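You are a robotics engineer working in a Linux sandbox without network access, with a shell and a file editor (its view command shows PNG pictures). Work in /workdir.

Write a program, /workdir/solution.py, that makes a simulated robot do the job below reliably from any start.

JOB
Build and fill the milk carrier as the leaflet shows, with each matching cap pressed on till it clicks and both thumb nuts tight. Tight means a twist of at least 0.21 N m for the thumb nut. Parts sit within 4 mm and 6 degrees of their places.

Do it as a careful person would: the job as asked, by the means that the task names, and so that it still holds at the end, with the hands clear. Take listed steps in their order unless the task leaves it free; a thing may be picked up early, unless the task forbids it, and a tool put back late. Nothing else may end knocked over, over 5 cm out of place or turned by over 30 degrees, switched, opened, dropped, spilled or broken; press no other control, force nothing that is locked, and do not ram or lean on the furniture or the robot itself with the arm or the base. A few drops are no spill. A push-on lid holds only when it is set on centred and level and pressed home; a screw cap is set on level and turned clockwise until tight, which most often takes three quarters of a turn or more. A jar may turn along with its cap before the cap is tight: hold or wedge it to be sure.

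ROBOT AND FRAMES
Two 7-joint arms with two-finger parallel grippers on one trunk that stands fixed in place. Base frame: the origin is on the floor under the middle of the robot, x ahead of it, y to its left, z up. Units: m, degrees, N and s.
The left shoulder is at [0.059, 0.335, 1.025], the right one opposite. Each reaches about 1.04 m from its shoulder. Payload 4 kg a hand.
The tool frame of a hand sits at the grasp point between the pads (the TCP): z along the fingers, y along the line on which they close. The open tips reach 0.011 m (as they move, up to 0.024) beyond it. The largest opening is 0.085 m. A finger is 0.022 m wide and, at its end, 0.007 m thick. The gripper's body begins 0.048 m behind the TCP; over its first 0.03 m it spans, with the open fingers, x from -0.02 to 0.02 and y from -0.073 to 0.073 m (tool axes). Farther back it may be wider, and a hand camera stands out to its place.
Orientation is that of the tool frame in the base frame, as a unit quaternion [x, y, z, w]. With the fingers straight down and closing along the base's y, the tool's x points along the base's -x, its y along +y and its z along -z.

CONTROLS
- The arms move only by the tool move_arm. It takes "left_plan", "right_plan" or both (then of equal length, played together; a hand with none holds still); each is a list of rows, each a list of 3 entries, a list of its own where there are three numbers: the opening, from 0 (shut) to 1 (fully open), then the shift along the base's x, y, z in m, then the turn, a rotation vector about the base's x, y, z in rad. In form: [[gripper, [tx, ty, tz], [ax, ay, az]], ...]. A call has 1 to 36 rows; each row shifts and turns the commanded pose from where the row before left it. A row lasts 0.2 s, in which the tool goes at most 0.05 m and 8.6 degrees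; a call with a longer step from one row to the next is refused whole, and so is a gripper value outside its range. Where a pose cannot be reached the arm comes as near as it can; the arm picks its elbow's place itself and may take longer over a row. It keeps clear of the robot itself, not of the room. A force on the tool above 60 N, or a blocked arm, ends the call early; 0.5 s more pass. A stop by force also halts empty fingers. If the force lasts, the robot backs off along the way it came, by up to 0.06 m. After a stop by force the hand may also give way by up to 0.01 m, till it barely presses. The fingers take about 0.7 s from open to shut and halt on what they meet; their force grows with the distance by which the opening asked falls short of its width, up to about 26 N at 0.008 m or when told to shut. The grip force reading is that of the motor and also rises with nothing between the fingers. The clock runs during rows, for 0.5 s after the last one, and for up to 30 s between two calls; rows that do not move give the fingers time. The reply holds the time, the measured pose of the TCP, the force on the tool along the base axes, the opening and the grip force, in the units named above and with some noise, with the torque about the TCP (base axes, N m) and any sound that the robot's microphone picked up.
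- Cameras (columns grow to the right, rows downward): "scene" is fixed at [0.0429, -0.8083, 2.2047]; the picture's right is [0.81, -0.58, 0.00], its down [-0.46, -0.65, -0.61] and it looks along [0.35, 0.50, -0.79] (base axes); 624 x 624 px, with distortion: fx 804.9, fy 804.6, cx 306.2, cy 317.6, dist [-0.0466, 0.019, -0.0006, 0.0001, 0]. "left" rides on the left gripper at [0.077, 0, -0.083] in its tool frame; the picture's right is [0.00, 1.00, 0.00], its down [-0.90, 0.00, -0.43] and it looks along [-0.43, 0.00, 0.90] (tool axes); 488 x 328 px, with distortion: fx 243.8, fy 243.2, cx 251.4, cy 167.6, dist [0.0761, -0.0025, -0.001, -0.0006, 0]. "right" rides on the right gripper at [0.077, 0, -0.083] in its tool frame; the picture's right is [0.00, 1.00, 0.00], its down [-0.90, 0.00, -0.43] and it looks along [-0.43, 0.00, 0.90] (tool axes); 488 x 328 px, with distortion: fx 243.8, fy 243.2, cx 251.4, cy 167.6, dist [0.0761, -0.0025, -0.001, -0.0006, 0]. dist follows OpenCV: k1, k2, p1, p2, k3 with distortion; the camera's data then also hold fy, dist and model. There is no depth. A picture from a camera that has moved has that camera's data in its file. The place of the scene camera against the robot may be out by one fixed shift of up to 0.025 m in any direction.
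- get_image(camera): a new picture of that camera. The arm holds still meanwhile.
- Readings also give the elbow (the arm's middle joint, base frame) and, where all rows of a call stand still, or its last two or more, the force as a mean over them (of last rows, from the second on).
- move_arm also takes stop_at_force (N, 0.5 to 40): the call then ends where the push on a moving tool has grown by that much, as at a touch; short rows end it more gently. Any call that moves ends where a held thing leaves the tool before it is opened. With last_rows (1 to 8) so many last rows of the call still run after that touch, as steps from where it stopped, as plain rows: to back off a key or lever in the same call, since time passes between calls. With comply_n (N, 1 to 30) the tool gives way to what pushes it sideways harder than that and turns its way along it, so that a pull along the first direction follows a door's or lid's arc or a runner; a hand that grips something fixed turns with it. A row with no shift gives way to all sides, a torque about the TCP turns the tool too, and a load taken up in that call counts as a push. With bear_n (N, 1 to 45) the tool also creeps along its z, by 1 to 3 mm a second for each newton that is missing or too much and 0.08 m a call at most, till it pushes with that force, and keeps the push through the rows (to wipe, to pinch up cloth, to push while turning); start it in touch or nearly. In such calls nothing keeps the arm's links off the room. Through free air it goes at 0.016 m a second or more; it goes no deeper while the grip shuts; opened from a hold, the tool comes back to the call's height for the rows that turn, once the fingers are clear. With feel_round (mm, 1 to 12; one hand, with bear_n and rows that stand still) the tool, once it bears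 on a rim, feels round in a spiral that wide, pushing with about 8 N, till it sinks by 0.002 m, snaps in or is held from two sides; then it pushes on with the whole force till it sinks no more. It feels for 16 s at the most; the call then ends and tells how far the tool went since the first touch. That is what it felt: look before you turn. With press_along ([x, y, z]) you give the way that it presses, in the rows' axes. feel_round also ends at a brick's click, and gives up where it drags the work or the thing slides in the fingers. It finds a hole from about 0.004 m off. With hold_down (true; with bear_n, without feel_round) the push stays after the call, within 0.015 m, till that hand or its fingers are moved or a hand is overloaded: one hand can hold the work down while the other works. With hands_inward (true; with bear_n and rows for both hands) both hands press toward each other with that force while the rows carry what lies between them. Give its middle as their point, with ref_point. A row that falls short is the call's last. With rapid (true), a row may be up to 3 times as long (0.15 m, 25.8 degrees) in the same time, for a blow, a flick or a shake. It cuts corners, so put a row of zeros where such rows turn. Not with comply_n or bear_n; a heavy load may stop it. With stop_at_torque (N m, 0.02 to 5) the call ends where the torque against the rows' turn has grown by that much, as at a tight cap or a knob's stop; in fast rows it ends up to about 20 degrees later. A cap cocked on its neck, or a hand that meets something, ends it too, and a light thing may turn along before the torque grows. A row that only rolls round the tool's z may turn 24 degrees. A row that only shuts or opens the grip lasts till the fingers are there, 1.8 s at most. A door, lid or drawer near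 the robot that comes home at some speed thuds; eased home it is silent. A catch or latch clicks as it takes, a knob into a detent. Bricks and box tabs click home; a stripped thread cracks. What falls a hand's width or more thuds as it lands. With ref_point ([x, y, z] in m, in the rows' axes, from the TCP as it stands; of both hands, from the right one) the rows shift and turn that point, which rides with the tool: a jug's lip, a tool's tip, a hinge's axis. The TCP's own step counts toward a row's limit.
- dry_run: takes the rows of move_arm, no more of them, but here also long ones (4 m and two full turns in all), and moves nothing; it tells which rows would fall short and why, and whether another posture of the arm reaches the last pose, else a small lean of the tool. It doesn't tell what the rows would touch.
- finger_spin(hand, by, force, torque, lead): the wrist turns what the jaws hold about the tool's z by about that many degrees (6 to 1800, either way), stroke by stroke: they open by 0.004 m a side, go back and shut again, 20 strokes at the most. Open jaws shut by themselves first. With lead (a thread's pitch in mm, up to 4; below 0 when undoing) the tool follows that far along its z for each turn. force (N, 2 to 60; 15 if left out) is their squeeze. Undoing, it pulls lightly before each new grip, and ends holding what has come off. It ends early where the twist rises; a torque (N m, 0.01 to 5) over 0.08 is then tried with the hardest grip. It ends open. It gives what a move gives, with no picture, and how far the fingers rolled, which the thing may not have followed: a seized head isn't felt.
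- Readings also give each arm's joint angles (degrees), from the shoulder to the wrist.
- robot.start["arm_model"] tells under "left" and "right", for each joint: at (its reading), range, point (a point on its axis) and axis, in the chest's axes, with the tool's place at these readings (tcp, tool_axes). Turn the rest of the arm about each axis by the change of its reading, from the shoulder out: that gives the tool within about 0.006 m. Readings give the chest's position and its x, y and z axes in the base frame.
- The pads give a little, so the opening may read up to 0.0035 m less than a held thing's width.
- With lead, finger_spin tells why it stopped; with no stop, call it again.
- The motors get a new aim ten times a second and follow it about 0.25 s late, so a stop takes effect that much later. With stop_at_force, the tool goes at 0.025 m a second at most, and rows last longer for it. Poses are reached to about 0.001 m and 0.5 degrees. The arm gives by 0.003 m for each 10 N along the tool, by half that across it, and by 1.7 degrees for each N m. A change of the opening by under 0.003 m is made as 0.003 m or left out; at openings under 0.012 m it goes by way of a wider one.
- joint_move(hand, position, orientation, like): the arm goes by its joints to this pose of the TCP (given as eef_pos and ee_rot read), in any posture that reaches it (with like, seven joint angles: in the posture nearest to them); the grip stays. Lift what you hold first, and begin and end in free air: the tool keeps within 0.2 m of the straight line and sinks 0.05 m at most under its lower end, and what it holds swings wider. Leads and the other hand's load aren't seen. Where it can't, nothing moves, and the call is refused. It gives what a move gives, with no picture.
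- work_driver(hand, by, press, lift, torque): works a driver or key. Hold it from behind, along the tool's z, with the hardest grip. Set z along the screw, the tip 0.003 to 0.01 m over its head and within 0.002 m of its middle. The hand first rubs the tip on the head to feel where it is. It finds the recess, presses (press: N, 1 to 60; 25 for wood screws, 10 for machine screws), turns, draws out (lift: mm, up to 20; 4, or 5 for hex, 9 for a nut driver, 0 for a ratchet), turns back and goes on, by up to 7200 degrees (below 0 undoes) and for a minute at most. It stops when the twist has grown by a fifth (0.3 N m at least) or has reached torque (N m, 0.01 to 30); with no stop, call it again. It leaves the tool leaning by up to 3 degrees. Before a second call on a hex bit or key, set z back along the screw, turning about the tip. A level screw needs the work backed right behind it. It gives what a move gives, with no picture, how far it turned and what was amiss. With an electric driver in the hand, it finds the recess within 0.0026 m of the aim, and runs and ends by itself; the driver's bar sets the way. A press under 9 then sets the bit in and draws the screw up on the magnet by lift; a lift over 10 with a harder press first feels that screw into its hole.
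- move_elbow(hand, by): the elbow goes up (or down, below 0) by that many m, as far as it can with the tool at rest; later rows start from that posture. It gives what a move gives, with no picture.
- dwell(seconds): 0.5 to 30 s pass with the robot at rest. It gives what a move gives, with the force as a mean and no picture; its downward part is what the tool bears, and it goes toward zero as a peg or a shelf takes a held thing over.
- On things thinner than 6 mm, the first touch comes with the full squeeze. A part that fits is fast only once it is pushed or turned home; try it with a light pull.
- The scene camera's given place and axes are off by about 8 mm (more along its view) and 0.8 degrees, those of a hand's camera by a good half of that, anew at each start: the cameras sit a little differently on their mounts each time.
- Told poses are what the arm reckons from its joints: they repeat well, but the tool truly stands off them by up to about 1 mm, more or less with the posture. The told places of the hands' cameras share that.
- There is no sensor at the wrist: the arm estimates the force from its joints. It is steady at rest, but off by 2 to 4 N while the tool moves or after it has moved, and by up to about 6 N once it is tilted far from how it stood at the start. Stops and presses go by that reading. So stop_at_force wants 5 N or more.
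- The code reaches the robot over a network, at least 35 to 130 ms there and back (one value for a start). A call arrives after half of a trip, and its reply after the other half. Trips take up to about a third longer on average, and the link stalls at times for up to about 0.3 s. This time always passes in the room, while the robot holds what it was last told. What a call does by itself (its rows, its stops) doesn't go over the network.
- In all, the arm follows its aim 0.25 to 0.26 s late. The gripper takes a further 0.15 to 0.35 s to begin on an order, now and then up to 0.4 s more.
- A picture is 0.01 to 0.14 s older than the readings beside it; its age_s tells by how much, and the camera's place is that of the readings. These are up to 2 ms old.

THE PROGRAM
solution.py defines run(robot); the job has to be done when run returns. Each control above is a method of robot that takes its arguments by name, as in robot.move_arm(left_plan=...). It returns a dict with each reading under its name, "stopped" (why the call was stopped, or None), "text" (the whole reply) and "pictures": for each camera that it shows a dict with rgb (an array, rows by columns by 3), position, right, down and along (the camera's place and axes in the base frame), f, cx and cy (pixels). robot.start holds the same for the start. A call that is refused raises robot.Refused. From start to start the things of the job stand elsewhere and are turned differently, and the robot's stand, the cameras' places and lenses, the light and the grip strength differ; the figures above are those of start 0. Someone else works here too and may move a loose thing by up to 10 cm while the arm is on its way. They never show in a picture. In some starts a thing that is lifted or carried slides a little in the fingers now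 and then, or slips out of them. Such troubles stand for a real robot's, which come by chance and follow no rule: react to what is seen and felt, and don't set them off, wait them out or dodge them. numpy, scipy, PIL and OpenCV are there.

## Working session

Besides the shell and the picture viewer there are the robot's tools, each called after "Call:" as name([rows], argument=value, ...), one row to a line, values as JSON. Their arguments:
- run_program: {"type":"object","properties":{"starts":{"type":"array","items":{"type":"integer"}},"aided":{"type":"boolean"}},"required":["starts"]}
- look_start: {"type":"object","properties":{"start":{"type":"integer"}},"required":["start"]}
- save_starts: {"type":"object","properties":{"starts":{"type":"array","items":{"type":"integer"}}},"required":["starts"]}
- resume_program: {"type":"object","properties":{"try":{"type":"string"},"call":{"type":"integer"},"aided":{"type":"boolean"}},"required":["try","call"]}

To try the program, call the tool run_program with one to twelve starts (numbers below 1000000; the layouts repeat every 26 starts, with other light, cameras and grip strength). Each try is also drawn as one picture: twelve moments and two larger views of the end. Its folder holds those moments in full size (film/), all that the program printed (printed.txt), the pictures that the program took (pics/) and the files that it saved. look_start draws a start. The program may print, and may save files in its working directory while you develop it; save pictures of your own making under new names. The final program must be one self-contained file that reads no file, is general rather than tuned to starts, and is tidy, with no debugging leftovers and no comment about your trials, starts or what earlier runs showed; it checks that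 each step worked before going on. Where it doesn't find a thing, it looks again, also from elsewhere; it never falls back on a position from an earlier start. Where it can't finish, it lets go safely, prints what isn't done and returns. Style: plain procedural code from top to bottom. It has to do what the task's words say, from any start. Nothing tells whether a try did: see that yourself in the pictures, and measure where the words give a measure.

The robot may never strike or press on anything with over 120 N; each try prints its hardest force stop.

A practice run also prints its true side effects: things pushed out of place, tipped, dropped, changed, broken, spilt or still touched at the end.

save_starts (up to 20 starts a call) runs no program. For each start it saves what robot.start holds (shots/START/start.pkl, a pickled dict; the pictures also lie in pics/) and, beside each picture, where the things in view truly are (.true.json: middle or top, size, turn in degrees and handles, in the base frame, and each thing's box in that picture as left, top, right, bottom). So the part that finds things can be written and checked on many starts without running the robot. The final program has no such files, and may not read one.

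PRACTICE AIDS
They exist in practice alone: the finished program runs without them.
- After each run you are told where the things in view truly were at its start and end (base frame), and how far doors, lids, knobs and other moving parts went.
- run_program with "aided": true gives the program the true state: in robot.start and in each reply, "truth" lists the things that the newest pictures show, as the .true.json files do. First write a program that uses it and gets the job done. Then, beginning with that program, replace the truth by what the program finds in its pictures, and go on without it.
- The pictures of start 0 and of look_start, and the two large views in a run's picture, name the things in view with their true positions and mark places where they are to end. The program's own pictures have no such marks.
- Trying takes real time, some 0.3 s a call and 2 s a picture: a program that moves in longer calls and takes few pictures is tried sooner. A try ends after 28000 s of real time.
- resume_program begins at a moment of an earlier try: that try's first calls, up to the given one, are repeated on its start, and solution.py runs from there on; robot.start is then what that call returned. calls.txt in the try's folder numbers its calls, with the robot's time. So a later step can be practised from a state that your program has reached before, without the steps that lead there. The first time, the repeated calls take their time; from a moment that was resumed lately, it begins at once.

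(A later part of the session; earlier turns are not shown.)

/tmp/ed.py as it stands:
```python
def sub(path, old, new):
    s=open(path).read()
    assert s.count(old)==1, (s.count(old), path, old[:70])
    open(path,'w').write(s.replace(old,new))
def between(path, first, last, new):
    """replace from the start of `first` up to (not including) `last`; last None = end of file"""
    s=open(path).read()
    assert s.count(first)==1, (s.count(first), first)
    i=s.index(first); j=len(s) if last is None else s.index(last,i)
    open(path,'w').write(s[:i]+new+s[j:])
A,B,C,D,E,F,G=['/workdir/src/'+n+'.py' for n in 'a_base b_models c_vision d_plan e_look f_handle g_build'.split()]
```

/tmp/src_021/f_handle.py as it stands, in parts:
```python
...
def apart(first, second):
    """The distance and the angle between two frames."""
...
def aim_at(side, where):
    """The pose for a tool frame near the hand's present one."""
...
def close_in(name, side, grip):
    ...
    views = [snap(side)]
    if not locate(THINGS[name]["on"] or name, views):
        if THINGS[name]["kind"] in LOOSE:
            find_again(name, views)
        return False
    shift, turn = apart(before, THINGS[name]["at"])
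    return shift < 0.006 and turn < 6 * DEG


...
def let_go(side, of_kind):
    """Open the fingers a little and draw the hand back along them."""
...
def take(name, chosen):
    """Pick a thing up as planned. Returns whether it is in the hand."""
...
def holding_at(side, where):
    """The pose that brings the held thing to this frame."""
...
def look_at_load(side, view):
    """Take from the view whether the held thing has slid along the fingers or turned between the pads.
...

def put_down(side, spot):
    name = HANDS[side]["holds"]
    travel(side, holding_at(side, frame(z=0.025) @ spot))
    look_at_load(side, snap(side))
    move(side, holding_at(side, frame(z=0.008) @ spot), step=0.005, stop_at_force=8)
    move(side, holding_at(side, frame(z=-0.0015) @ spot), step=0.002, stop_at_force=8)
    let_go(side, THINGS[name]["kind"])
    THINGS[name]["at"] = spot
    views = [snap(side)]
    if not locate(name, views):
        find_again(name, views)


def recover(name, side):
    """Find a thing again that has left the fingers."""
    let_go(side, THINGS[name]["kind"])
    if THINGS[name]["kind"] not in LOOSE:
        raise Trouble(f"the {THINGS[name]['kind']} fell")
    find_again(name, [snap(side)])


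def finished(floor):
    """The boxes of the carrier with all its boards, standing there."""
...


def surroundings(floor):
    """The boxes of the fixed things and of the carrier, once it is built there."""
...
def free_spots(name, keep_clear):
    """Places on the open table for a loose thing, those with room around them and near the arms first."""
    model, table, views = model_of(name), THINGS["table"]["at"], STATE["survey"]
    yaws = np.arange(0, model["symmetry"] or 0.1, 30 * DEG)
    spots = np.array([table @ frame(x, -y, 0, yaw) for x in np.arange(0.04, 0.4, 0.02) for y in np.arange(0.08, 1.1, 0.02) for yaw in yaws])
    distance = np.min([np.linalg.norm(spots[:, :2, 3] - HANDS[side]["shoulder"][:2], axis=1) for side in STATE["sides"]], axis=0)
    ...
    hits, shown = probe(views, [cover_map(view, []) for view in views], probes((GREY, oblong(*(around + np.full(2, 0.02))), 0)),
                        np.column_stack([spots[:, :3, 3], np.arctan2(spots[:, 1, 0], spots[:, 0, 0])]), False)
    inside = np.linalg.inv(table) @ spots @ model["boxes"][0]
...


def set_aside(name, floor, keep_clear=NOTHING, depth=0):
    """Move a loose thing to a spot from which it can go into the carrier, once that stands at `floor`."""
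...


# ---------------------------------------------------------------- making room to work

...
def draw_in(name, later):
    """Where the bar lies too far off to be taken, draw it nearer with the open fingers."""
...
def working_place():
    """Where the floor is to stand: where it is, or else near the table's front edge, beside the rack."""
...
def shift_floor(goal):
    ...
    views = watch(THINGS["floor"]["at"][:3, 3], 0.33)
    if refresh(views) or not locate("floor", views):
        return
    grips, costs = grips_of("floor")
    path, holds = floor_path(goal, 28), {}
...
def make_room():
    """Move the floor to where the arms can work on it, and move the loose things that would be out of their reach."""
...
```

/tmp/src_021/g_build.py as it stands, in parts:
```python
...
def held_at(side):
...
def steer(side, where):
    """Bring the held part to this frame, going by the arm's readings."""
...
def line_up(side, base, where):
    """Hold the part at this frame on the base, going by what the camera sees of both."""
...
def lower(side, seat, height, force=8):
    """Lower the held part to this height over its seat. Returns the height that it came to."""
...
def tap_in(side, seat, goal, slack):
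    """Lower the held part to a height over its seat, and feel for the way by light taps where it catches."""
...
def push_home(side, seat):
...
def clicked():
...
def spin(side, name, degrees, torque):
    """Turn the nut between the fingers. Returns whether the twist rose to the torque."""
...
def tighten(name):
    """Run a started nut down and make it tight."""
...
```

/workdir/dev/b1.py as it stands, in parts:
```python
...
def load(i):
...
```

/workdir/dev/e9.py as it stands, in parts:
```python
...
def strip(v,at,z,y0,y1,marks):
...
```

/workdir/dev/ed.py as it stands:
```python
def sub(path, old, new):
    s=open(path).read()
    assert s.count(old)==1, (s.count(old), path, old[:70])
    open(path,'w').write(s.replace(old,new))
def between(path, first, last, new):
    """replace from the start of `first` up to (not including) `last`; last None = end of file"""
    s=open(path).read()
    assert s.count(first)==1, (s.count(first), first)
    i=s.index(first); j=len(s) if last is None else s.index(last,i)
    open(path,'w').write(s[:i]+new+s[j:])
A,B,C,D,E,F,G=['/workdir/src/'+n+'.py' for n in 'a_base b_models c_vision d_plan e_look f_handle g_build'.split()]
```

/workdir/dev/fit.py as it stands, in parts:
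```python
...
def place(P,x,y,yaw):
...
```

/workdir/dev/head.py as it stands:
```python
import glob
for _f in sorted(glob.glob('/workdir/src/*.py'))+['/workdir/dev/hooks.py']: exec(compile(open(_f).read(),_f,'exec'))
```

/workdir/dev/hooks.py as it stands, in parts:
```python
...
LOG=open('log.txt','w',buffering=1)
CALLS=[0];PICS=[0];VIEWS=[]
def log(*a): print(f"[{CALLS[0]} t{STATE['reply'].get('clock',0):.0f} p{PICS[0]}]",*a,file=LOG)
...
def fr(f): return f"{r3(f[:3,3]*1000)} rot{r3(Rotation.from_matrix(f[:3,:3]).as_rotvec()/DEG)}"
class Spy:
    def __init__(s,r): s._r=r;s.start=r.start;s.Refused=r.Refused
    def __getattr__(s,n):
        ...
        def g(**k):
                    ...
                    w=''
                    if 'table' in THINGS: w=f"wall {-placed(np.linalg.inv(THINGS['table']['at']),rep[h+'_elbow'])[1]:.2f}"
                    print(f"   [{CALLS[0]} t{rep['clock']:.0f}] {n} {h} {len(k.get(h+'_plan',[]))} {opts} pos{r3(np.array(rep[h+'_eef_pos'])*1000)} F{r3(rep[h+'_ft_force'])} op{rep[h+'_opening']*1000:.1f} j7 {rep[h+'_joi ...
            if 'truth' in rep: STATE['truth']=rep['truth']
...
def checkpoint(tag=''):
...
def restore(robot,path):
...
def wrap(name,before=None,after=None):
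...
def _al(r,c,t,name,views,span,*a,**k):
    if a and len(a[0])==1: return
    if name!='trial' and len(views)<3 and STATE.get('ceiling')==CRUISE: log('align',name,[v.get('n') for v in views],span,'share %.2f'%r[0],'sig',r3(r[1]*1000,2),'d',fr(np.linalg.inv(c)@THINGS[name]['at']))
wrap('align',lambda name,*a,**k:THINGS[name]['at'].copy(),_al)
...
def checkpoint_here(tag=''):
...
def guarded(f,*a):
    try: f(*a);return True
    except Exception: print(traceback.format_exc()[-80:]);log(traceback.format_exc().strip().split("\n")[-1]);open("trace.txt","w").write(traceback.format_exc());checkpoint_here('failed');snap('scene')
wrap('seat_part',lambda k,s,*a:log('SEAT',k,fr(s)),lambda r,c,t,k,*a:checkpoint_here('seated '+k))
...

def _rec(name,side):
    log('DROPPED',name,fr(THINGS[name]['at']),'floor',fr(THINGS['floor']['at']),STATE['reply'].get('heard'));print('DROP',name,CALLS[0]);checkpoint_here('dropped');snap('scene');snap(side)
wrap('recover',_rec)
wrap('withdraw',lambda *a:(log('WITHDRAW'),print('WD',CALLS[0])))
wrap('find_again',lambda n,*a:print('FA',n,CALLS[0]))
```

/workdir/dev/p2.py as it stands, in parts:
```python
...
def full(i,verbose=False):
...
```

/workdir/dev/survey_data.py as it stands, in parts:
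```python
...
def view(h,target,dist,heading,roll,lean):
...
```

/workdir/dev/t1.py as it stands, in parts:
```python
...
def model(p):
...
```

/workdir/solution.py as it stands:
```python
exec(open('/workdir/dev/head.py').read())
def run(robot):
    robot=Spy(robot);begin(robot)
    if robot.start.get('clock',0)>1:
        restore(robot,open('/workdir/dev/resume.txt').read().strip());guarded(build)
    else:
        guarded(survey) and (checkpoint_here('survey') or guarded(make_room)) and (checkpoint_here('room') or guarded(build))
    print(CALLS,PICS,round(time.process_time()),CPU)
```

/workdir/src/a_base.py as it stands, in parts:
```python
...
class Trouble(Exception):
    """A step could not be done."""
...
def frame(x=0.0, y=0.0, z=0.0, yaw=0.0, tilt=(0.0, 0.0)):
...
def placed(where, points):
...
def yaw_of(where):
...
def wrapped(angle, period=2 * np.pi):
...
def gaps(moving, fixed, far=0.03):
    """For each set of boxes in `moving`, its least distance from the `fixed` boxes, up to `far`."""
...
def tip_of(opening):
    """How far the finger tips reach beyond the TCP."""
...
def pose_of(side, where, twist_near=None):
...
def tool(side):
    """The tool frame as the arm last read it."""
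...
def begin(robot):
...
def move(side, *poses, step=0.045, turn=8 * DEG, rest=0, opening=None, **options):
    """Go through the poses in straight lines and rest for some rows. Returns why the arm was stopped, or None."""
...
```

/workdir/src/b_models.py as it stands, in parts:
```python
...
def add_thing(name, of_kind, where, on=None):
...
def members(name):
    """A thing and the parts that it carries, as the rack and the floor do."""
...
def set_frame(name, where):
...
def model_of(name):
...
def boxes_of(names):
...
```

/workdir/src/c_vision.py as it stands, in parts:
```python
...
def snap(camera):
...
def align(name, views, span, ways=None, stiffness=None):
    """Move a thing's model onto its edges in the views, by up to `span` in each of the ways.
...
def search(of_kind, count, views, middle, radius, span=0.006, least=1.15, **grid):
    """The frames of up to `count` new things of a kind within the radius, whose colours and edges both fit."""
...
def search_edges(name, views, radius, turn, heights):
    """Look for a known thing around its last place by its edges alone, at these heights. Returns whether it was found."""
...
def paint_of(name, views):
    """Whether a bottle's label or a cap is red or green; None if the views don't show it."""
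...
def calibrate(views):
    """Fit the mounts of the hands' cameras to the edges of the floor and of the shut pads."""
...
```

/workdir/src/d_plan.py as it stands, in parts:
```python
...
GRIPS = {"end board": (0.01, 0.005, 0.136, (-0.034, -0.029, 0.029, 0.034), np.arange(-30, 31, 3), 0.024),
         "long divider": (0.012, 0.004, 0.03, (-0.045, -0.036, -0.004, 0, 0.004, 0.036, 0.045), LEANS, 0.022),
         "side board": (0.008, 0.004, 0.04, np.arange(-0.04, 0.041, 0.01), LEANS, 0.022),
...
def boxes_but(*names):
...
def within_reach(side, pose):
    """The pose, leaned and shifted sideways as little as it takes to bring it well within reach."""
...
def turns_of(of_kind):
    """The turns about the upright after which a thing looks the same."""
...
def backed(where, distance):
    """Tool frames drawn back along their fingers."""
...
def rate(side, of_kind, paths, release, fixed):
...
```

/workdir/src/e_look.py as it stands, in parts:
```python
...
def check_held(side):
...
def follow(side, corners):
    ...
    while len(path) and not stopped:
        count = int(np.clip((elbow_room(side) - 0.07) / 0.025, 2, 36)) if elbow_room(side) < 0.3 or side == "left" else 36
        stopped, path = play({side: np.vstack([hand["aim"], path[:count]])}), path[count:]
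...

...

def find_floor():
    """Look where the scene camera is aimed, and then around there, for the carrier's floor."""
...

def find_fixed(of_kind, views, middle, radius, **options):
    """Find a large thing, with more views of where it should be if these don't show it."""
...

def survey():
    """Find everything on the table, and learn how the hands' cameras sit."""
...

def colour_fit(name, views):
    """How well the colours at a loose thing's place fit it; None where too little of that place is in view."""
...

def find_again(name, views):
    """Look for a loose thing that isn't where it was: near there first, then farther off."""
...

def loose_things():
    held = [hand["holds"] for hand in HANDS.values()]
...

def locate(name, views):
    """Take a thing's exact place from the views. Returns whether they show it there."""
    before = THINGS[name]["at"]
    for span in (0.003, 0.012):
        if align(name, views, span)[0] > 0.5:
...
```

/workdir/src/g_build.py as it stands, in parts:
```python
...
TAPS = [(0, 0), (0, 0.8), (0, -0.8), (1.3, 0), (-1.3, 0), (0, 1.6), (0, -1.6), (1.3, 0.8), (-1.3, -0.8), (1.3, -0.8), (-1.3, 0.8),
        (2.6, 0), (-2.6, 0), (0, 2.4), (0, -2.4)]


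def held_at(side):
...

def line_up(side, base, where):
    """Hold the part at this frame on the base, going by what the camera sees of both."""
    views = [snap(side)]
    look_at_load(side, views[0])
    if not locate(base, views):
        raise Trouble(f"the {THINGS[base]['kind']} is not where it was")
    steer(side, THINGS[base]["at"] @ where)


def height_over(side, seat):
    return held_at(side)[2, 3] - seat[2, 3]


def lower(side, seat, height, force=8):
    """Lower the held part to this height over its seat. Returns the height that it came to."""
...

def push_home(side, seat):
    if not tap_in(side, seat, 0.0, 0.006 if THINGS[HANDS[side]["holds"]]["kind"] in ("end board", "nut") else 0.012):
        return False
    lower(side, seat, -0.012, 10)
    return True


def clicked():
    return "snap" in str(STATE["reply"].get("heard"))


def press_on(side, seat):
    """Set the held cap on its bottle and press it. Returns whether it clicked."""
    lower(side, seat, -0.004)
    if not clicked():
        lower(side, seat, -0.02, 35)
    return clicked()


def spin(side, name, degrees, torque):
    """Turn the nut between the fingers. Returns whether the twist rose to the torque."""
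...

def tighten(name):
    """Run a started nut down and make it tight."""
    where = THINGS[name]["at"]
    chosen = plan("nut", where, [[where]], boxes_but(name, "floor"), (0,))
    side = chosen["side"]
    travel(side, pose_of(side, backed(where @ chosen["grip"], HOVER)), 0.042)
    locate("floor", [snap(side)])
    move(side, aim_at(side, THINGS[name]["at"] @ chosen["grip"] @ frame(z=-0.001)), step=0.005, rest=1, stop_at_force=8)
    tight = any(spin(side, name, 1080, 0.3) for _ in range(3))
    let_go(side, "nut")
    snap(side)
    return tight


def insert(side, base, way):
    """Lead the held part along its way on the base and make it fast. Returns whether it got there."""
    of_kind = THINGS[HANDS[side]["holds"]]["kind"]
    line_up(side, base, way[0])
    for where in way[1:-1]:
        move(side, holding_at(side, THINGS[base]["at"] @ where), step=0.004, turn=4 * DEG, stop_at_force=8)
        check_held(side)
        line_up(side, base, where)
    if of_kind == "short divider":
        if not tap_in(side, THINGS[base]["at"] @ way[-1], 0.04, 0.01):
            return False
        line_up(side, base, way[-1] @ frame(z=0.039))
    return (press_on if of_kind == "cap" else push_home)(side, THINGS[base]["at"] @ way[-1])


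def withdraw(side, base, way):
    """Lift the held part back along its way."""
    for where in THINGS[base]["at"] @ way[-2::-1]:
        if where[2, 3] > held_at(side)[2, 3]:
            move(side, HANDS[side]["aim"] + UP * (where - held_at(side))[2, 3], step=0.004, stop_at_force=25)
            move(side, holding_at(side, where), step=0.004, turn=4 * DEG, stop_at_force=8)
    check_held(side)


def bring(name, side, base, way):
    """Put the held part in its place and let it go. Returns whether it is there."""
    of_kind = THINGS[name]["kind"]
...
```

```bash
cd /workdir; python3 - <<'EOF'
exec(open('/workdir/dev/ed.py').read())
sub(E,''' if elbow_room(side) < 0.3 or side == "left" else 36''','')
between(E,'def find_floor():','def find_fixed','''def scene_middle():
    """The frame on the table at which the scene camera is aimed, with x away from the robot."""
    scene = STATE["robot"].start["pictures"]["scene"]
    position, along = np.array(scene["position"]), np.array(scene["along"])
    middle = position + along * (TABLE - position[2]) / along[2]
    return frame(*middle, np.arctan2(middle[1], middle[0]))


def find_floor():
    """Look where the scene camera is aimed, and then around there, for the carrier's floor."""
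    ahead, views = scene_middle(), []
    for offset in ((0, 0), (-0.05, -0.15), (-0.05, 0.15), (0.1, 0), (0, -0.3)):
        target = placed(ahead, [*offset, 0])
        views += watch(target, 0.45, sides=by_distance(target)[:1])
        found = search("floor", 1, views[-2:], target, 0.4, span=0.012, least=1.2, step=0.01)
        if found:
            flip = abs(wrapped(yaw_of(found[0]) - yaw_of(ahead))) > np.pi / 2
            add_thing("floor", "floor", found[0] @ frame(yaw=np.pi * flip))
            return views
    raise Trouble("the carrier's floor was not found")


''')
between(E,'def survey():','def colour_fit','''def complete(views):
    """Look over the table from more sides until all the loose things are known."""
    for roll in (50 * DEG, -50 * DEG, None):
        if find_loose(views):
            return
        for x, y in itertools.product((0.12, 0.35), (-0.12, -0.4, -0.7, -0.95)) if roll else ():
            views += watch(placed(THINGS["table"]["at"], [x, y, 0]), 0.4, roll=roll)
    raise Trouble("some of the parts were not found")


def survey():
    """Find the floor, the rack and the furniture, and learn how the hands' cameras sit. Until it is seen, the wall is taken to be near."""
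    THINGS.clear()
    STATE.update(ceiling=TABLE + 0.25, sides=SIDES, wall=frame(*HANDS["left"]["shoulder"], yaw_of(scene_middle())) @ frame(y=0.15))
    for side in SIDES:
        move(side, np.array([*HANDS[side]["aim"][:2], 1.1, *HANDS[side]["aim"][3:]]), parking(side), opening=0.0)
    views = find_floor()
    middle = THINGS["floor"]["at"][:3, 3]
    STATE["sides"] = [side for side in SIDES if np.linalg.norm(middle - HANDS[side]["shoulder"]) < 0.92] or by_distance(middle)[:1]
    for side, (roll, lean) in itertools.product(STATE["sides"], ((-80, 15), (0, 26), (80, 15))):
        views += watch(middle, 0.36, roll=roll * DEG, lean=lean * DEG, sides=[side])
    views = [view for view in views if view["camera"] in STATE["sides"]]
    learn_grey(views)
    calibrate(views)
    find_fixed("rack", views, middle, 0.45, step=0.008)
    for name, of_kind, y, z in RACK:
        add_thing(name, of_kind, THINGS["rack"]["at"] @ frame(0, y, z), "rack")
    away = THINGS["rack"]["at"][:3, 3] - middle
    ahead = frame(*middle[:2], TABLE, np.arctan2(-away[0], away[1]))
    for y in (0.12, 0.36):
        views += watch(placed(ahead, [-0.1, y, 0]), 0.45, yaw_of(ahead))
    find_fixed("table", views, placed(ahead, [-0.22, 0.58, 0]), 0.25, step=0.012, yaws=yaw_of(ahead) + np.arange(-24, 25, 1.5) * DEG)
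    table = STATE["wall"] = THINGS["table"]["at"]
    for x, y, lean in ((0.14, -0.12, 26), (0.3, -0.15, 35), (0.3, -0.5, 35), (0.1, -0.6, 26), (0.3, -0.85, 35), (0.1, -0.9, 26)):
        views += watch(placed(table, [x, y, 0]), 0.45, yaw_of(table), lean=lean * DEG)
    learn_grey(views)
    find_fixed("leaflet", views, placed(ahead, [0.22, 0, 0]), 0.25, step=0.008, yaws=yaw_of(table) + np.arange(-30, 31, 2) * DEG)
    align("rack", views, 0.003)
    STATE.update(ceiling=CRUISE, survey=views)
    complete(views)


''')
between(E,'def find_again(name','def loose_things','''def search_colours(name, views, radius):
    """Look for a loose thing on the table around its last place. Returns whether it was found."""
    thing = THINGS.pop(name)
    for where in search(thing["kind"], 2, views, thing["at"][:3, 3], radius, least=1.35):
        THINGS[name] = dict(thing, at=where)
        if "paint" not in thing or paint_of(name, views) == thing["paint"]:
            return True
    THINGS[name] = thing
    return False


def find_again(name, views):
    """Look for a thing that isn't where it was: near there first, then farther off."""
    middle, views = np.array([*THINGS[name]["at"][:2, 3], TABLE]), list(views)
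    if THINGS[name]["kind"] in LOOSE:
        for roll, radius in ((0, 0.15), (60, 0.15), (-60, 0.3), (0, 0.6)):
            views += watch(middle, 0.25 + 0.4 * radius, roll=roll * DEG)
            if search_colours(name, views, radius):
                return
    else:
        for rolls, radius, turn in (((0,), 0.03, 15), ((60, -60), 0.12, 35)):
            views = [view for roll in rolls for view in watch(middle, 0.42, roll=roll * DEG)]
            if search_edges(name, views, radius, turn * DEG, [model_of(name)["height"]]):
                return
    raise Trouble(f"the {THINGS[name]['kind']} was not found again")


def find_settled(name, views):
    """Find where a thing has come to rest: on whatever lay below it, or else on the table nearby."""
    where, lowest_height = THINGS[name]["at"], model_of(name)["height"]
    THINGS[name]["on"] = None
    middle = np.array([*where[:2, 3], (where[2, 3] + TABLE) / 2 + np.ptp(model_of(name)["edges"][:, 2]) / 2])
    views = views + [view for roll in (55, -55) for view in watch(middle, 0.28, roll=roll * DEG)]
    found = search_edges(name, views, 0.02, 12 * DEG, np.arange(lowest_height, where[2, 3] + 0.01, 0.002))
    if not found or THINGS[name]["at"][2, 3] < lowest_height + 0.003:
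        THINGS[name]["at"] = frame(*THINGS[name]["at"][:2, 3], lowest_height, yaw_of(THINGS[name]["at"]))
    if not found:
        find_again(name, views)


''')

# ---- f_handle
sub(F,'''    if not locate(THINGS[name]["on"] or name, views):
        if THINGS[name]["kind"] in LOOSE:
            find_again(name, views)
        return False
''','''    if not locate(THINGS[name]["on"] or name, views):
        find_again(THINGS[name]["on"] or name, views)
        return False
''')
between(F,'def put_down(side','def finished','''def put_down(side, spot):
    name = HANDS[side]["holds"]
    travel(side, holding_at(side, frame(z=0.035) @ spot))
    look_at_load(side, snap(side))
    if not move(side, holding_at(side, frame(z=0.008) @ spot), step=0.004, stop_at_force=8):
        move(side, holding_at(side, frame(z=-0.0015) @ spot), step=0.002, stop_at_force=8)
    let_go(side, THINGS[name]["kind"])
    THINGS[name]["at"] = spot
    views = [snap(side)]
    if not locate(name, views):
        find_again(name, views)


def recover(name, side):
    """Find a thing again that has left the fingers."""
    let_go(side, THINGS[name]["kind"])
    find_settled(name, [snap(side)])


''')
sub(F,'''spots = np.array([table @ frame(x, -y, 0, yaw) for x''','''spots = np.array([table @ frame(x, -y, model["height"] - TABLE, yaw) for x''')
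sub(F,'''    yaws = np.arange(0, model["symmetry"] or 0.1, 30 * DEG)
''','''    yaws = np.arange(0, min(model["symmetry"], np.pi) or 0.1, 30 * DEG)
''')
sub(F,'''np.column_stack([spots[:, :3, 3], np.arctan2(spots[:, 1, 0], spots[:, 0, 0])]), False)''','''np.column_stack([spots[:, :2, 3], np.full(len(spots), TABLE), np.arctan2(spots[:, 1, 0], spots[:, 0, 0])]), False)''')
between(F,'def set_aside(','''# ---------------------------------------------------------------- making room''','''def put_away(side):
    """Set the held thing down on a free spot of the table, from which it can be taken afresh."""
    name, floor = HANDS[side]["holds"], THINGS["floor"]["at"]
    of_kind = THINGS[name]["kind"]
    for spot in free_spots(name, finished(floor)):
        ways = np.array([frame(z=0.035) @ spot, spot]) @ turns_of(of_kind)[:, None]
        merit = rate(side, of_kind, ways @ np.linalg.inv(HANDS[side]["grip"]), -1, boxes_but(name))
        if merit.max() > 0.007:
            return put_down(side, ways[np.argmax(merit), -1])
    raise Trouble(f"there is no free spot for the {of_kind}")


def set_aside(name, floor, keep_clear=NOTHING, seats=None, depth=0):
    """Move a loose thing to a spot from which it can go to one of its seats, once the carrier stands at `floor`."""
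    of_kind = THINGS[name]["kind"]
    for _ in range(5):
        where, chosen = THINGS[name]["at"], None
        if plan(of_kind, where, [[where]], boxes_but(name)):
            for spot in free_spots(name, np.concatenate([finished(floor), keep_clear]))[:160:2]:
                chosen = plan(of_kind, where, [[frame(z=0.035) @ spot, spot]], boxes_but(name))
                if chosen and plan_seating(of_kind, spot, seats or SEATS[of_kind], floor, surroundings(floor)):
                    break
                chosen = None
        try:
            if chosen and take(name, chosen):
                return put_down(chosen["side"], chosen["way"][-1])
        except Dropped as dropped:
            recover(*dropped.args)
        if not chosen:
            near = [each for each in loose_things() if each != name and gaps(boxes_of([name])[None], boxes_of([each]), 0.08)[0] < 0.08]
            if not near or depth > 1:
                break
            tallest = max(near, key=lambda each: np.ptp(model_of(each)["edges"][:, 2]) - apart(where, THINGS[each]["at"])[0])
            set_aside(tallest, floor, keep_clear, depth=depth + 1)
    raise Trouble(f"the {of_kind} could not be moved to a better place")


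''')
sub(F,'''    if refresh(views) or not locate("floor", views):
        return
''','''    if not locate("floor", views):
        return find_again("floor", views)
    if refresh(views):
        return
''')
EOF
sed -n 1,40p src/g_build.py >/dev/null; grep -n "def surroundings" -A4 src/f_handle.py
```

```text
129:def surroundings(floor):
130-    """The boxes of the fixed things and of the carrier, once it is built there."""
131-    return np.concatenate([boxes_of(["table", "leaflet", "rack"]), finished(floor)])
132-
133-
```

```bash
cd /workdir; python3 - <<'EOF'
exec(open('/workdir/dev/ed.py').read())
sub(F,'''    if not move(side, holding_at(side, frame(z=0.008) @ spot), step=0.004, stop_at_force=8):
        move(side, holding_at(side, frame(z=-0.0015) @ spot), step=0.002, stop_at_force=8)
''','''    move(side, holding_at(side, frame(z=0.008) @ spot), step=0.004, stop_at_force=8)
    move(side, holding_at(side, frame(z=-0.0015) @ spot), step=0.002, stop_at_force=8)
''')
between(G,'def line_up(','def height_over','''def line_up(side, base, where):
    """Hold the part at this frame on the base, going by what the camera sees of both. Returns whether the carrier is where it was."""
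    views = [snap(side)]
    look_at_load(side, views[0])
    if not locate("floor", views):
        find_again("floor", views)
        return False
    if base != "floor":
        locate(base, views, (0.002,))
    steer(side, THINGS[base]["at"] @ where)
    return True


''')
sub(E,'''def locate(name, views):''','''def locate(name, views, spans=(0.003, 0.012)):''')
sub(E,'''    for span in (0.003, 0.012):''','''    for span in spans:''')
between(G,'def push_home(','def spin(','''def push_home(side, seat):
    """Push the held part down into its seat. It may have slid down in the fingers, so it is in once it has passed the last place where it can catch."""
    if not tap_in(side, seat, 0.0, {"end board": 0.006, "nut": 0.008, "bar": 0.012}.get(THINGS[HANDS[side]["holds"]]["kind"], 0.024)):
        return False
    lower(side, seat, -0.012, 10)
    return True


def press_on(side, seat):
    """Set the held cap on its bottle and press it. Returns whether it clicked."""
    clicks = STATE["clicks"]
    lower(side, seat, -0.004)
    if STATE["clicks"] == clicks:
        lower(side, seat, -0.02, 35)
    return STATE["clicks"] > clicks


''')
between(G,'def tighten(',None,'''def tighten(name):
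    """Run a started nut down and make it tight."""
    where = THINGS[name]["at"]
    chosen = plan("nut", where, [[where]], boxes_but(name, "floor"), (0,))
    if not chosen:
        raise Trouble("a thumb nut is out of reach")
    side = chosen["side"]
    travel(side, pose_of(side, backed(where @ chosen["grip"], HOVER)), 0.042)
    if not locate("floor", [snap(side)]):
        raise Trouble("the carrier is not where it was")
    move(side, aim_at(side, THINGS[name]["at"] @ chosen["grip"] @ frame(z=-0.001)), step=0.005, rest=1, stop_at_force=8)
    tight = any(spin(side, name, 1080, TIGHT) for _ in range(3))
    let_go(side, "nut")
    if not tight:
        raise Trouble("a thumb nut did not come tight")


def insert(side, base, way):
    """Lead the held part along its way on the base and make it fast. Returns whether it got there."""
    of_kind = THINGS[HANDS[side]["holds"]]["kind"]
    travel(side, holding_at(side, THINGS[base]["at"] @ way[0]))
    if not line_up(side, base, way[0]):
        return False
    for where in way[1:-1]:
        move(side, holding_at(side, THINGS[base]["at"] @ where), step=0.004, turn=4 * DEG, stop_at_force=8)
        check_held(side)
        if not line_up(side, base, where):
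            return False
    if of_kind == "short divider":
        if not (tap_in(side, THINGS[base]["at"] @ way[-1], 0.046, 0.008) and line_up(side, base, way[-1] @ frame(z=0.045))):
            return False
    return (press_on if of_kind == "cap" else push_home)(side, THINGS[base]["at"] @ way[-1])


def withdraw(side, base, way):
    """Lift the held part back along its way."""
    for where in THINGS[base]["at"] @ way[-2::-1]:
        if where[2, 3] > held_at(side)[2, 3]:
            move(side, HANDS[side]["aim"] + UP * (where - held_at(side))[2, 3], step=0.004, stop_at_force=25)
            move(side, holding_at(side, where), step=0.004, turn=4 * DEG, stop_at_force=8)
    check_held(side)


def is_at(name, where):
    """Whether a thing is at this frame, as nearly as the leaflet asks."""
    step = np.linalg.inv(where) @ THINGS[name]["at"]
    symmetry = model_of(name)["symmetry"]
    return max(np.linalg.norm(step[:2, 3]), abs(step[2, 3])) < 0.004 and (not symmetry or abs(wrapped(yaw_of(step), symmetry)) < 5 * DEG)


def bring(name, side, base, way):
    """Put the held part in its place, let it go and look at it. Returns whether it went in; if not, it is set down on the table."""
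    of_kind = THINGS[name]["kind"]
    for _ in range(2):
        if insert(side, base, way):
            THINGS[name].update(on="floor", at=THINGS[base]["at"] @ way[-1])
            if of_kind == "nut":
                spin(side, name, 1440, 0.08)
            let_go(side, of_kind)
            views = [snap(side)]
            locate("floor", views)
            if not (locate(name, views, (0.003,)) and is_at(name, THINGS[base]["at"] @ way[-1])):
                find_settled(name, views)
            return True
        withdraw(side, base, way)
    put_away(side)
    return False


def seat_part(of_kind, seat, paint=None, base="floor"):
    """Bring a part of this kind, and of this colour, to its seat on the base."""
    for _ in range(10):
        names = [name for name, thing in THINGS.items() if thing["kind"] == of_kind and thing["on"] != "floor" and thing.get("paint") == paint]
        where, went_in = THINGS[base]["at"], False
        options = [(plan_seating(of_kind, THINGS[name]["at"], [seat], where, boxes_but(name)), name) for name in names]
        chosen, name = max(options, key=lambda option: option[0]["merit"] if option[0] else -np.inf)
        try:
            if chosen:
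                went_in = take(name, chosen) and bring(name, chosen["side"], base, np.linalg.inv(where) @ chosen["way"])
            elif of_kind == "bar" and not plan(of_kind, THINGS[name]["at"], [[THINGS[name]["at"]]], boxes_but(name)):
                draw_in(name, boxes_but(name))
            else:
                set_aside(name, THINGS["floor"]["at"], seats=[np.linalg.inv(THINGS["floor"]["at"]) @ where @ seat])
        except Dropped as dropped:
            recover(*dropped.args)
            went_in = of_kind not in ("cap", "nut")
        if went_in:
            THINGS[name]["on"] = "floor" if is_at(name, THINGS[base]["at"] @ seat) else None
        if THINGS[name]["on"] == "floor":
            return
    raise Trouble(f"the {of_kind} could not be seated")


def named(of_kind):
    return sorted(name for name, thing in THINGS.items() if thing["kind"] == of_kind)


def steps():
    """The leaflet's steps after the floor, in their order."""
    for of_kind in ("end board", "long divider", "side board", "short divider", "block"):
        for seat in SEATS[of_kind]:
            yield of_kind, seat
    for x, y, paint in BOTTLE_SEATS:
        yield "bottle", frame(x, y), paint
    for name in named("bottle"):
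        yield "cap", frame(z=0.128), THINGS[name]["paint"], name
    for of_kind in ("bar", "nut"):
        for seat in SEATS[of_kind]:
            yield of_kind, seat


def build():
    """Do the steps that are left. Both nuts are started before either is tightened, so that the bar stays level."""
    for step in itertools.islice(steps(), len(members("floor")) - 1, None):
        seat_part(*step)
    first, second = sorted(named("nut"), key=lambda name: apart(tool("left"), THINGS[name]["at"])[0])
    for name in (first, second, first):
        tighten(name)


def clear_hands():
    """Set down what a hand still holds, and draw both hands back."""
    for side in sorted(SIDES, key=lambda side: not HANDS[side]["holds"]):
        try:
            if HANDS[side]["holds"]:
                put_away(side)
            park(side)
        except Dropped as dropped:
            recover(*dropped.args)
            park(side)


def give_up(reason):
    """Lower what is still held until it rests, let it go and tell what is left to do."""
    for side, hand in HANDS.items():
        if hand["holds"]:
            move(side, hand["aim"] + UP * (TABLE - hand["aim"][2]), step=0.004, stop_at_force=8)
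            let_go(side, THINGS[hand["holds"]]["kind"])
        if hand["aim"][2] < 1.05:
            move(side, within_reach(side, hand["aim"] + UP * (1.05 - hand["aim"][2])), step=0.005, stop_at_force=8)
    seated = [THINGS[name]["kind"] for name in members("floor")[1:]]
    left = [f"{len(seats) - seated.count(of_kind)} x {of_kind}" for of_kind, seats in SEATS.items() if seated.count(of_kind) < len(seats)]
    print(f"Not finished: {reason}. Not in place: {', '.join(left) or 'nothing'}. The thumb nuts are not known to be tight.")


def run(robot):
    begin(robot)
    reason, done = None, False
    for _ in range(4):
        try:
            if "survey" in STATE:
                clear_hands()
                complete(STATE["survey"])
            else:
                survey()
            if not done:
                make_room()
                build()
                done = True
            return clear_hands()
        except (Trouble, robot.Refused) as trouble:
            reason = trouble
    if not done:
        give_up(reason)
''')
sub(G,'''        (2.6, 0), (-2.6, 0), (0, 2.4), (0, -2.4)]
''','''        (2.6, 0), (-2.6, 0), (0, 2.4), (0, -2.4)]
TIGHT = 0.3
''')
EOF
sed -n '/^def make_room/,$p' src/f_handle.py; sed -n '/^def is_workable/,/^def floor_path/p' src/f_handle.py
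```

```text
def make_room():
    """Move the floor to where the arms can work on it, and move the loose things that would be out of their reach."""
    goal = working_place()
    for _ in range(4):
        if apart(goal, THINGS["floor"]["at"])[0] < 0.008:
            break
        swept = floor_path(goal, 6) @ KINDS["floor"]["boxes"][0]
        for name in loose_things():
            if gaps(boxes_of([name])[None], swept)[0] < 0.012:
                set_aside(name, goal, swept)
        shift_floor(goal)
    floor = THINGS["floor"]["at"]
    later = np.concatenate([surroundings(floor), [floor @ box(-0.055, 0.055, -0.07, 0.07, 0, 0.145)]])
    for name in loose_things():
        of_kind, where = THINGS[name]["kind"], THINGS[name]["at"]
        if of_kind == "bar":
            draw_in(name, later)
        elif not plan(of_kind, where, [[where]], later, np.arange(-30, 31, 5)):
            set_aside(name, floor)
def is_workable(floor):
    """Whether the arms reach every seat of the boards and nuts with the floor standing there."""
    for of_kind in ("end board", "side board", "nut"):
        for seat in SEATS[of_kind]:
            sources = [floor @ seat] if of_kind == "nut" else [THINGS["rack"]["at"] @ frame(0, y, z) for _, k, y, z in RACK if k == of_kind]
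            chosen = plan_seating(of_kind, sources[0], [seat], floor, NOTHING)
            if not chosen or chosen["merit"] < 0.014:
                return False
    return True


def working_place():
    """Where the floor is to stand: where it is, or else near the table's front edge, beside the rack."""
    floor, table = THINGS["floor"]["at"], THINGS["table"]["at"]
    if is_workable(floor):
        return floor
    beside = (np.linalg.inv(table) @ THINGS["rack"]["at"])[1, 3] - 0.2
    places = [table @ frame(0.12, beside - shift, 0.016, 4 * DEG) for shift in np.arange(0, 0.12, 0.005)]
    return next(place for place in places if gaps((place @ KINDS["floor"]["boxes"])[None], boxes_of(["rack"]))[0] > 0.02)


def floor_path(goal, count):
```

```bash
cd /workdir; cat > dev/make.py <<'EOF'
import sys,glob,re
parts=[open(f).read().strip('\n') for f in sorted(glob.glob('/workdir/src/*.py'))]
text='\n\n\n'.join(parts)+'\n'
if len(sys.argv)>1:
    text+='\n\n'+open('/workdir/dev/hooks.py').read()+'\n'+open('/workdir/dev/wrapper.py').read()
    for extra in sys.argv[2:]: text+='\n'+open(extra).read()
open('/workdir/solution.py','w').write(text)
print(len(text.splitlines()),'lines')
EOF
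cat > dev/wrapper.py <<'EOF'
_run=run
def run(robot):
    robot=Spy(robot)
    if robot.start.get('clock',0)>1:
        begin(robot);restore(robot,open('/workdir/dev/resume.txt').read().strip());globals()['begin']=lambda r:None
        STATE.setdefault('clicks',0);STATE.setdefault('wall',THINGS['table']['at'])
        _ch=clear_hands
        def first(): globals()['clear_hands']=_ch
        globals()['clear_hands']=first
        if len(members('floor'))>1: globals()['make_room']=lambda:None
    guarded(_run,robot)
    print(CALLS,PICS,round(time.process_time()),'wall',round(MINWALL[0],2))
EOF
python3 - <<'EOF'
exec(open('/workdir/dev/ed.py').read())
H='/workdir/dev/hooks.py'
between(H,'def _rec(name,side):',None,'''def _rec(name,side):
    log('DROPPED',name,fr(THINGS[name]['at']),'floor',fr(THINGS['floor']['at']),STATE['reply'].get('heard'));print('DROP',name,CALLS[0],'z',round((THINGS[name]['at'][2,3]-TABLE)*1000));checkpoint_here('dropped');snap('scene')
wrap('recover',_rec)
wrap('withdraw',lambda *a:(log('WITHDRAW'),print('WD',CALLS[0])))
wrap('find_again',lambda n,*a:print('FA',n,CALLS[0]))
wrap('find_settled',lambda n,*a:(log('FIND SETTLED',n),print('FS',n,CALLS[0])),lambda r,c,t,n,*a:log('settled',fr(THINGS[n]['at']),'%.0fs'%t))
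wrap('put_away',lambda *a:(log('PUT AWAY'),print('PA',CALLS[0])))
wrap('survey',None,lambda *a:checkpoint_here('survey'))
wrap('make_room',None,lambda *a:checkpoint_here('room'))
wrap('tighten',None,lambda r,c,t,n:log('TIGHT',n))
def _tr(s,*a):
    Exception.__init__(s,*a)
    if type(s) is Trouble:
        print('TROUBLE',CALLS[0],str(a[0])[:70]);log('TROUBLE',a[0]);open('trace.txt','a').write(''.join(traceback.format_stack()[-14:]));checkpoint('trouble')
Trouble.__init__=_tr
''')
sub(H,'''CALLS=[0];''','''MINWALL=[9];CALLS=[0];''')
sub(H,'''                    if 'table' in THINGS: w=f"wall {-placed(np.linalg.inv(THINGS['table']['at']),rep[h+'_elbow'])[1]:.2f}"
''','''                    if 'table' in THINGS: w=-placed(np.linalg.inv(THINGS['table']['at']),rep[h+'_elbow'])[1];MINWALL[0]=min(MINWALL[0],w);w=f"wall {w:.2f}"
''')
sub(H,'''open("trace.txt","w")''','''open("trace.txt","a")''')
sub(H,'''    if name!='trial' and len(views)<3 and''','''    if name!='trial' and len(views)<4 and''')
EOF
python3 dev/make.py dev; python3 -c "
import os;os.chdir('/tmp');exec(open('/workdir/solution.py').read())"; python3 -m pyflakes --version 2>/dev/null; cat dev/e17.py | head -30; ls /tmp/lay*.pkl | wc -l
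```

```text
1984 lines
import sys
exec(open('/workdir/dev/b1.py').read().split("if __name__")[0])
r3=lambda x,n=1:np.round(np.asarray(x,float),n).tolist()
OUT=[]
def travel(side,goal,opening=None): HANDS[side]['aim']=goal;OUT.append(side[0])
def set_aside(n,*a): OUT.append('ASIDE '+n);del THINGS[n]
def snap(s): return None
def locate(n,v): return True
def move(side,*p,**k):
    if len(p)>2: OUT.append('rake %d lean %s'%(1000*np.linalg.norm((p[-2]-p[0])[:2]),r3([np.linalg.norm(q[4:])/DEG for q in (p[0],p[-2])],0)))
    HANDS[side]['aim']=p[-1]
for i in map(int,sys.argv[1:]) if sys.argv[1:] else range(26):
    d,V=load(i);OUT.clear();t=time.time()
    middle=THINGS['floor']['at'][:3,3]
    STATE["sides"] = [side for side in SIDES if np.linalg.norm(middle - HANDS[side]["shoulder"]) < 0.92] or by_distance(middle)[:1]
    goal=working_place();set_frame('floor',goal);floor=goal
    for n in loose_things():
        if gaps(boxes_of([n])[None],boxes_of(['floor']))[0]<0.012: del THINGS[n]
    later = np.concatenate([surroundings(floor), [floor @ box(-0.055, 0.055, -0.07, 0.07, 0, 0.145)]])
    if 'bar 1' in THINGS:
        w0=THINGS['bar 1']['at'];draw_in('bar 1',later)
        w=THINGS['bar 1']['at']
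        p=plan_seating('bar',w,SEATS['bar'],floor,later);q=plan('bar',w,[[w]],boxes_but('bar 1'))
        print(i,OUT,round(wrapped(yaw_of(w)-yaw_of(w0),np.pi)/DEG),'seat',p and round(p['merit']*1000),'take',q and round(q['merit']*1000),'%.0fs'%(time.time()-t))
    else: print(i,OUT)
26
```

```bash
cd /workdir; cat > dev/e23.py <<'EOF'
import sys
exec(open('/workdir/dev/b1.py').read().split("if __name__")[0])
for i in map(int,sys.argv[1:]) if sys.argv[1:] else range(26):
    d,V=load(i);t=time.time()
    middle=THINGS['floor']['at'][:3,3]
    STATE["sides"] = [side for side in SIDES if np.linalg.norm(middle - HANDS[side]["shoulder"]) < 0.92] or by_distance(middle)[:1]
    goal=working_place();mv=apart(goal,THINGS['floor']['at'])[0];set_frame('floor',goal);floor=goal
    for n in loose_things(): del THINGS[n]
    out=[]
    for k in ("end board", "long divider", "side board", "short divider"):
        for seat in SEATS[k]:
            names=[n for n,t_ in THINGS.items() if t_['kind']==k and t_['on']!='floor']
            op=[(plan_seating(k,THINGS[n]['at'],[seat],floor,boxes_but(n)),n) for n in names]
            c,n=max(op,key=lambda o:o[0]['merit'] if o[0] else -9)
            out.append(c and f"{c['side'][0]}{c['merit']*1000:.0f}");THINGS[n].update(on='floor',at=floor@seat)
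    print(i,'mv',round(mv,2),*out,'%.0fs'%(time.time()-t))
EOF
OMP_NUM_THREADS=1 python3 dev/e23.py $(seq 0 12) > /tmp/a.txt 2>&1 & OMP_NUM_THREADS=1 python3 dev/e23.py $(seq 13 25) > /tmp/b.txt 2>&1; wait; cat /tmp/a.txt /tmp/b.txt
```

```text
0 mv 0.09 l22 l21 None l23 l24 l18 l19 1s
1 mv 0.11 l22 l21 None l23 l24 l18 l19 1s
2 mv 0.11 l21 l21 None l17 l24 l18 l19 1s
3 mv 0.12 l21 l21 None l17 l24 l18 l19 1s
4 mv 0.1 l22 l21 None l20 l24 l18 l19 1s
5 mv 0.09 l22 l21 None l23 l24 l18 l19 1s
6 mv 0.1 l22 l21 None l21 l24 l18 l19 1s
7 mv 0.11 l22 l21 None l20 l24 l18 l19 1s
8 mv 0.0 r22 r21 None r23 r23 r18 r19 3s
9 mv 0.09 l22 l21 None l23 l24 l18 l19 1s
10 mv 0.1 l21 l20 None l15 l24 l18 l19 1s
11 mv 0.08 l22 l21 None l23 l24 l18 l19 1s
12 mv 0.0 r22 r20 None r23 r23 r18 r19 3s
13 mv 0.11 l22 l20 None l18 l24 l18 l19 1s
14 mv 0.09 l21 l18 None l16 l24 l18 l19 1s
15 mv 0.0 l22 l21 None l23 l24 l18 l19 2s
16 mv 0.1 l21 l19 None l15 l24 l18 l19 1s
17 mv 0.07 l22 l21 None l23 l24 l18 l19 1s
18 mv 0.07 l22 l21 None l17 l24 l18 l19 2s
19 mv 0.0 r22 r21 None r23 r23 r18 r19 3s
20 mv 0.1 l22 l21 None l23 l24 l18 l19 1s
21 mv 0.12 l22 l20 None l23 l24 l18 l19 1s
22 mv 0.0 r22 r21 None r23 r23 r18 r19 3s
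23 mv 0.0 r22 r21 None r22 r23 r18 r19 3s
24 mv 0.1 l22 l21 None l23 l24 l18 l19 1s
25 mv 0.0 r22 r21 None r23 r23 r18 r15 3s
```

```bash
cd /workdir; cat > dev/e24.py <<'EOF'
import sys
exec(open('/workdir/dev/b1.py').read().split("if __name__")[0])
for i in (0,3,16,8,15):
    d,V=load(i)
    middle=THINGS['floor']['at'][:3,3]
    STATE["sides"] = [side for side in SIDES if np.linalg.norm(middle - HANDS[side]["shoulder"]) < 0.92] or by_distance(middle)[:1]
    goal=working_place();set_frame('floor',goal);floor=goal
    for n in loose_things(): del THINGS[n]
    for n,s in zip(('end board 1','end board 2'),SEATS['end board']): THINGS[n].update(on='floor',at=floor@s)
    g=GRIPS['long divider'];out=[]
    for h in (0.041,0.038,0.035,0.032,0.029):
      for places in (g[3],np.arange(-0.05,0.051,0.002)):
        GRIPS['long divider']=(g[0],g[1],h,places,np.arange(-40,46,3),g[5])
        c=plan_seating('long divider',THINGS['long divider']['at'],SEATS['long divider'],floor,boxes_but('long divider'))
        if c:
            tip=placed(c['grip'],[0,0,tip_of(0.012)]);out.append(f"{h}: {c['merit']*1000:.0f} x{tip[0]*1000:.0f} lean{np.arccos(-c['grip'][2,2])/DEG:.0f} c{c['grip'][2,0]:.1f}")
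        else: out.append(f"{h}: -")
    GRIPS['long divider']=g
    print(i,' | '.join(out))
EOF
OMP_NUM_THREADS=1 python3 dev/e24.py
```

```text
0 0.041: 21 x-4 lean8 c0.1 | 0.041: 23 x-12 lean5 c0.1 | 0.038: 18 x-4 lean8 c0.1 | 0.038: 21 x-18 lean2 c0.0 | 0.035: - | 0.035: 18 x-18 lean2 c0.0 | 0.032: - | 0.032: - | 0.029: - | 0.029: -
3 0.041: 21 x-4 lean8 c0.1 | 0.041: 23 x-12 lean5 c0.1 | 0.038: 18 x-4 lean8 c0.1 | 0.038: 21 x-18 lean2 c0.0 | 0.035: - | 0.035: 18 x-18 lean2 c0.0 | 0.032: - | 0.032: - | 0.029: - | 0.029: -
16 0.041: 21 x-4 lean8 c0.1 | 0.041: 23 x-12 lean5 c0.1 | 0.038: 18 x-4 lean8 c0.1 | 0.038: 21 x-18 lean2 c0.0 | 0.035: - | 0.035: 18 x-18 lean2 c0.0 | 0.032: - | 0.032: - | 0.029: - | 0.029: -
8 0.041: 21 x-4 lean8 c0.1 | 0.041: 22 x-12 lean5 c0.1 | 0.038: 18 x-4 lean8 c0.1 | 0.038: 20 x-18 lean2 c0.0 | 0.035: - | 0.035: 17 x-18 lean2 c0.0 | 0.032: - | 0.032: - | 0.029: - | 0.029: -
15 0.041: 21 x-4 lean8 c0.1 | 0.041: 23 x-12 lean5 c0.1 | 0.038: 18 x-4 lean8 c0.1 | 0.038: 21 x-18 lean2 c0.0 | 0.035: - | 0.035: 18 x-18 lean2 c0.0 | 0.032: - | 0.032: - | 0.029: - | 0.029: -
```

```bash
cd /workdir; python3 - <<'EOF'
exec(open('/workdir/dev/ed.py').read())
sub(D,'(0.012, 0.004, 0.03, (-0.045, -0.036, -0.004, 0, 0.004, 0.036, 0.045), LEANS, 0.022)','(0.012, 0.004, 0.037, (-0.045, -0.012, -0.006, 0, 0.006, 0.012, 0.045), np.arange(-30, 31, 3), 0.022)')
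EOF
OMP_NUM_THREADS=1 python3 dev/e23.py 0 2 3 10 14 16 8 15 25; python3 dev/make.py dev
```

```text
0 mv 0.09 l22 l21 l17 l23 l24 l18 l19 1s
2 mv 0.11 l21 l21 l17 l17 l24 l18 l19 1s
3 mv 0.12 l21 l21 l17 l17 l24 l18 l19 1s
10 mv 0.1 l21 l20 l17 l15 l24 l18 l19 1s
14 mv 0.09 l21 l18 l17 l16 l24 l18 l19 1s
16 mv 0.1 l21 l19 l17 l15 l24 l18 l19 1s
8 mv 0.0 r22 r21 r16 r23 r23 r18 r19 3s
15 mv 0.0 l22 l21 l17 l23 l24 l18 l19 2s
25 mv 0.0 r22 r21 r16 r23 r23 r18 r15 3s
1984 lines
```

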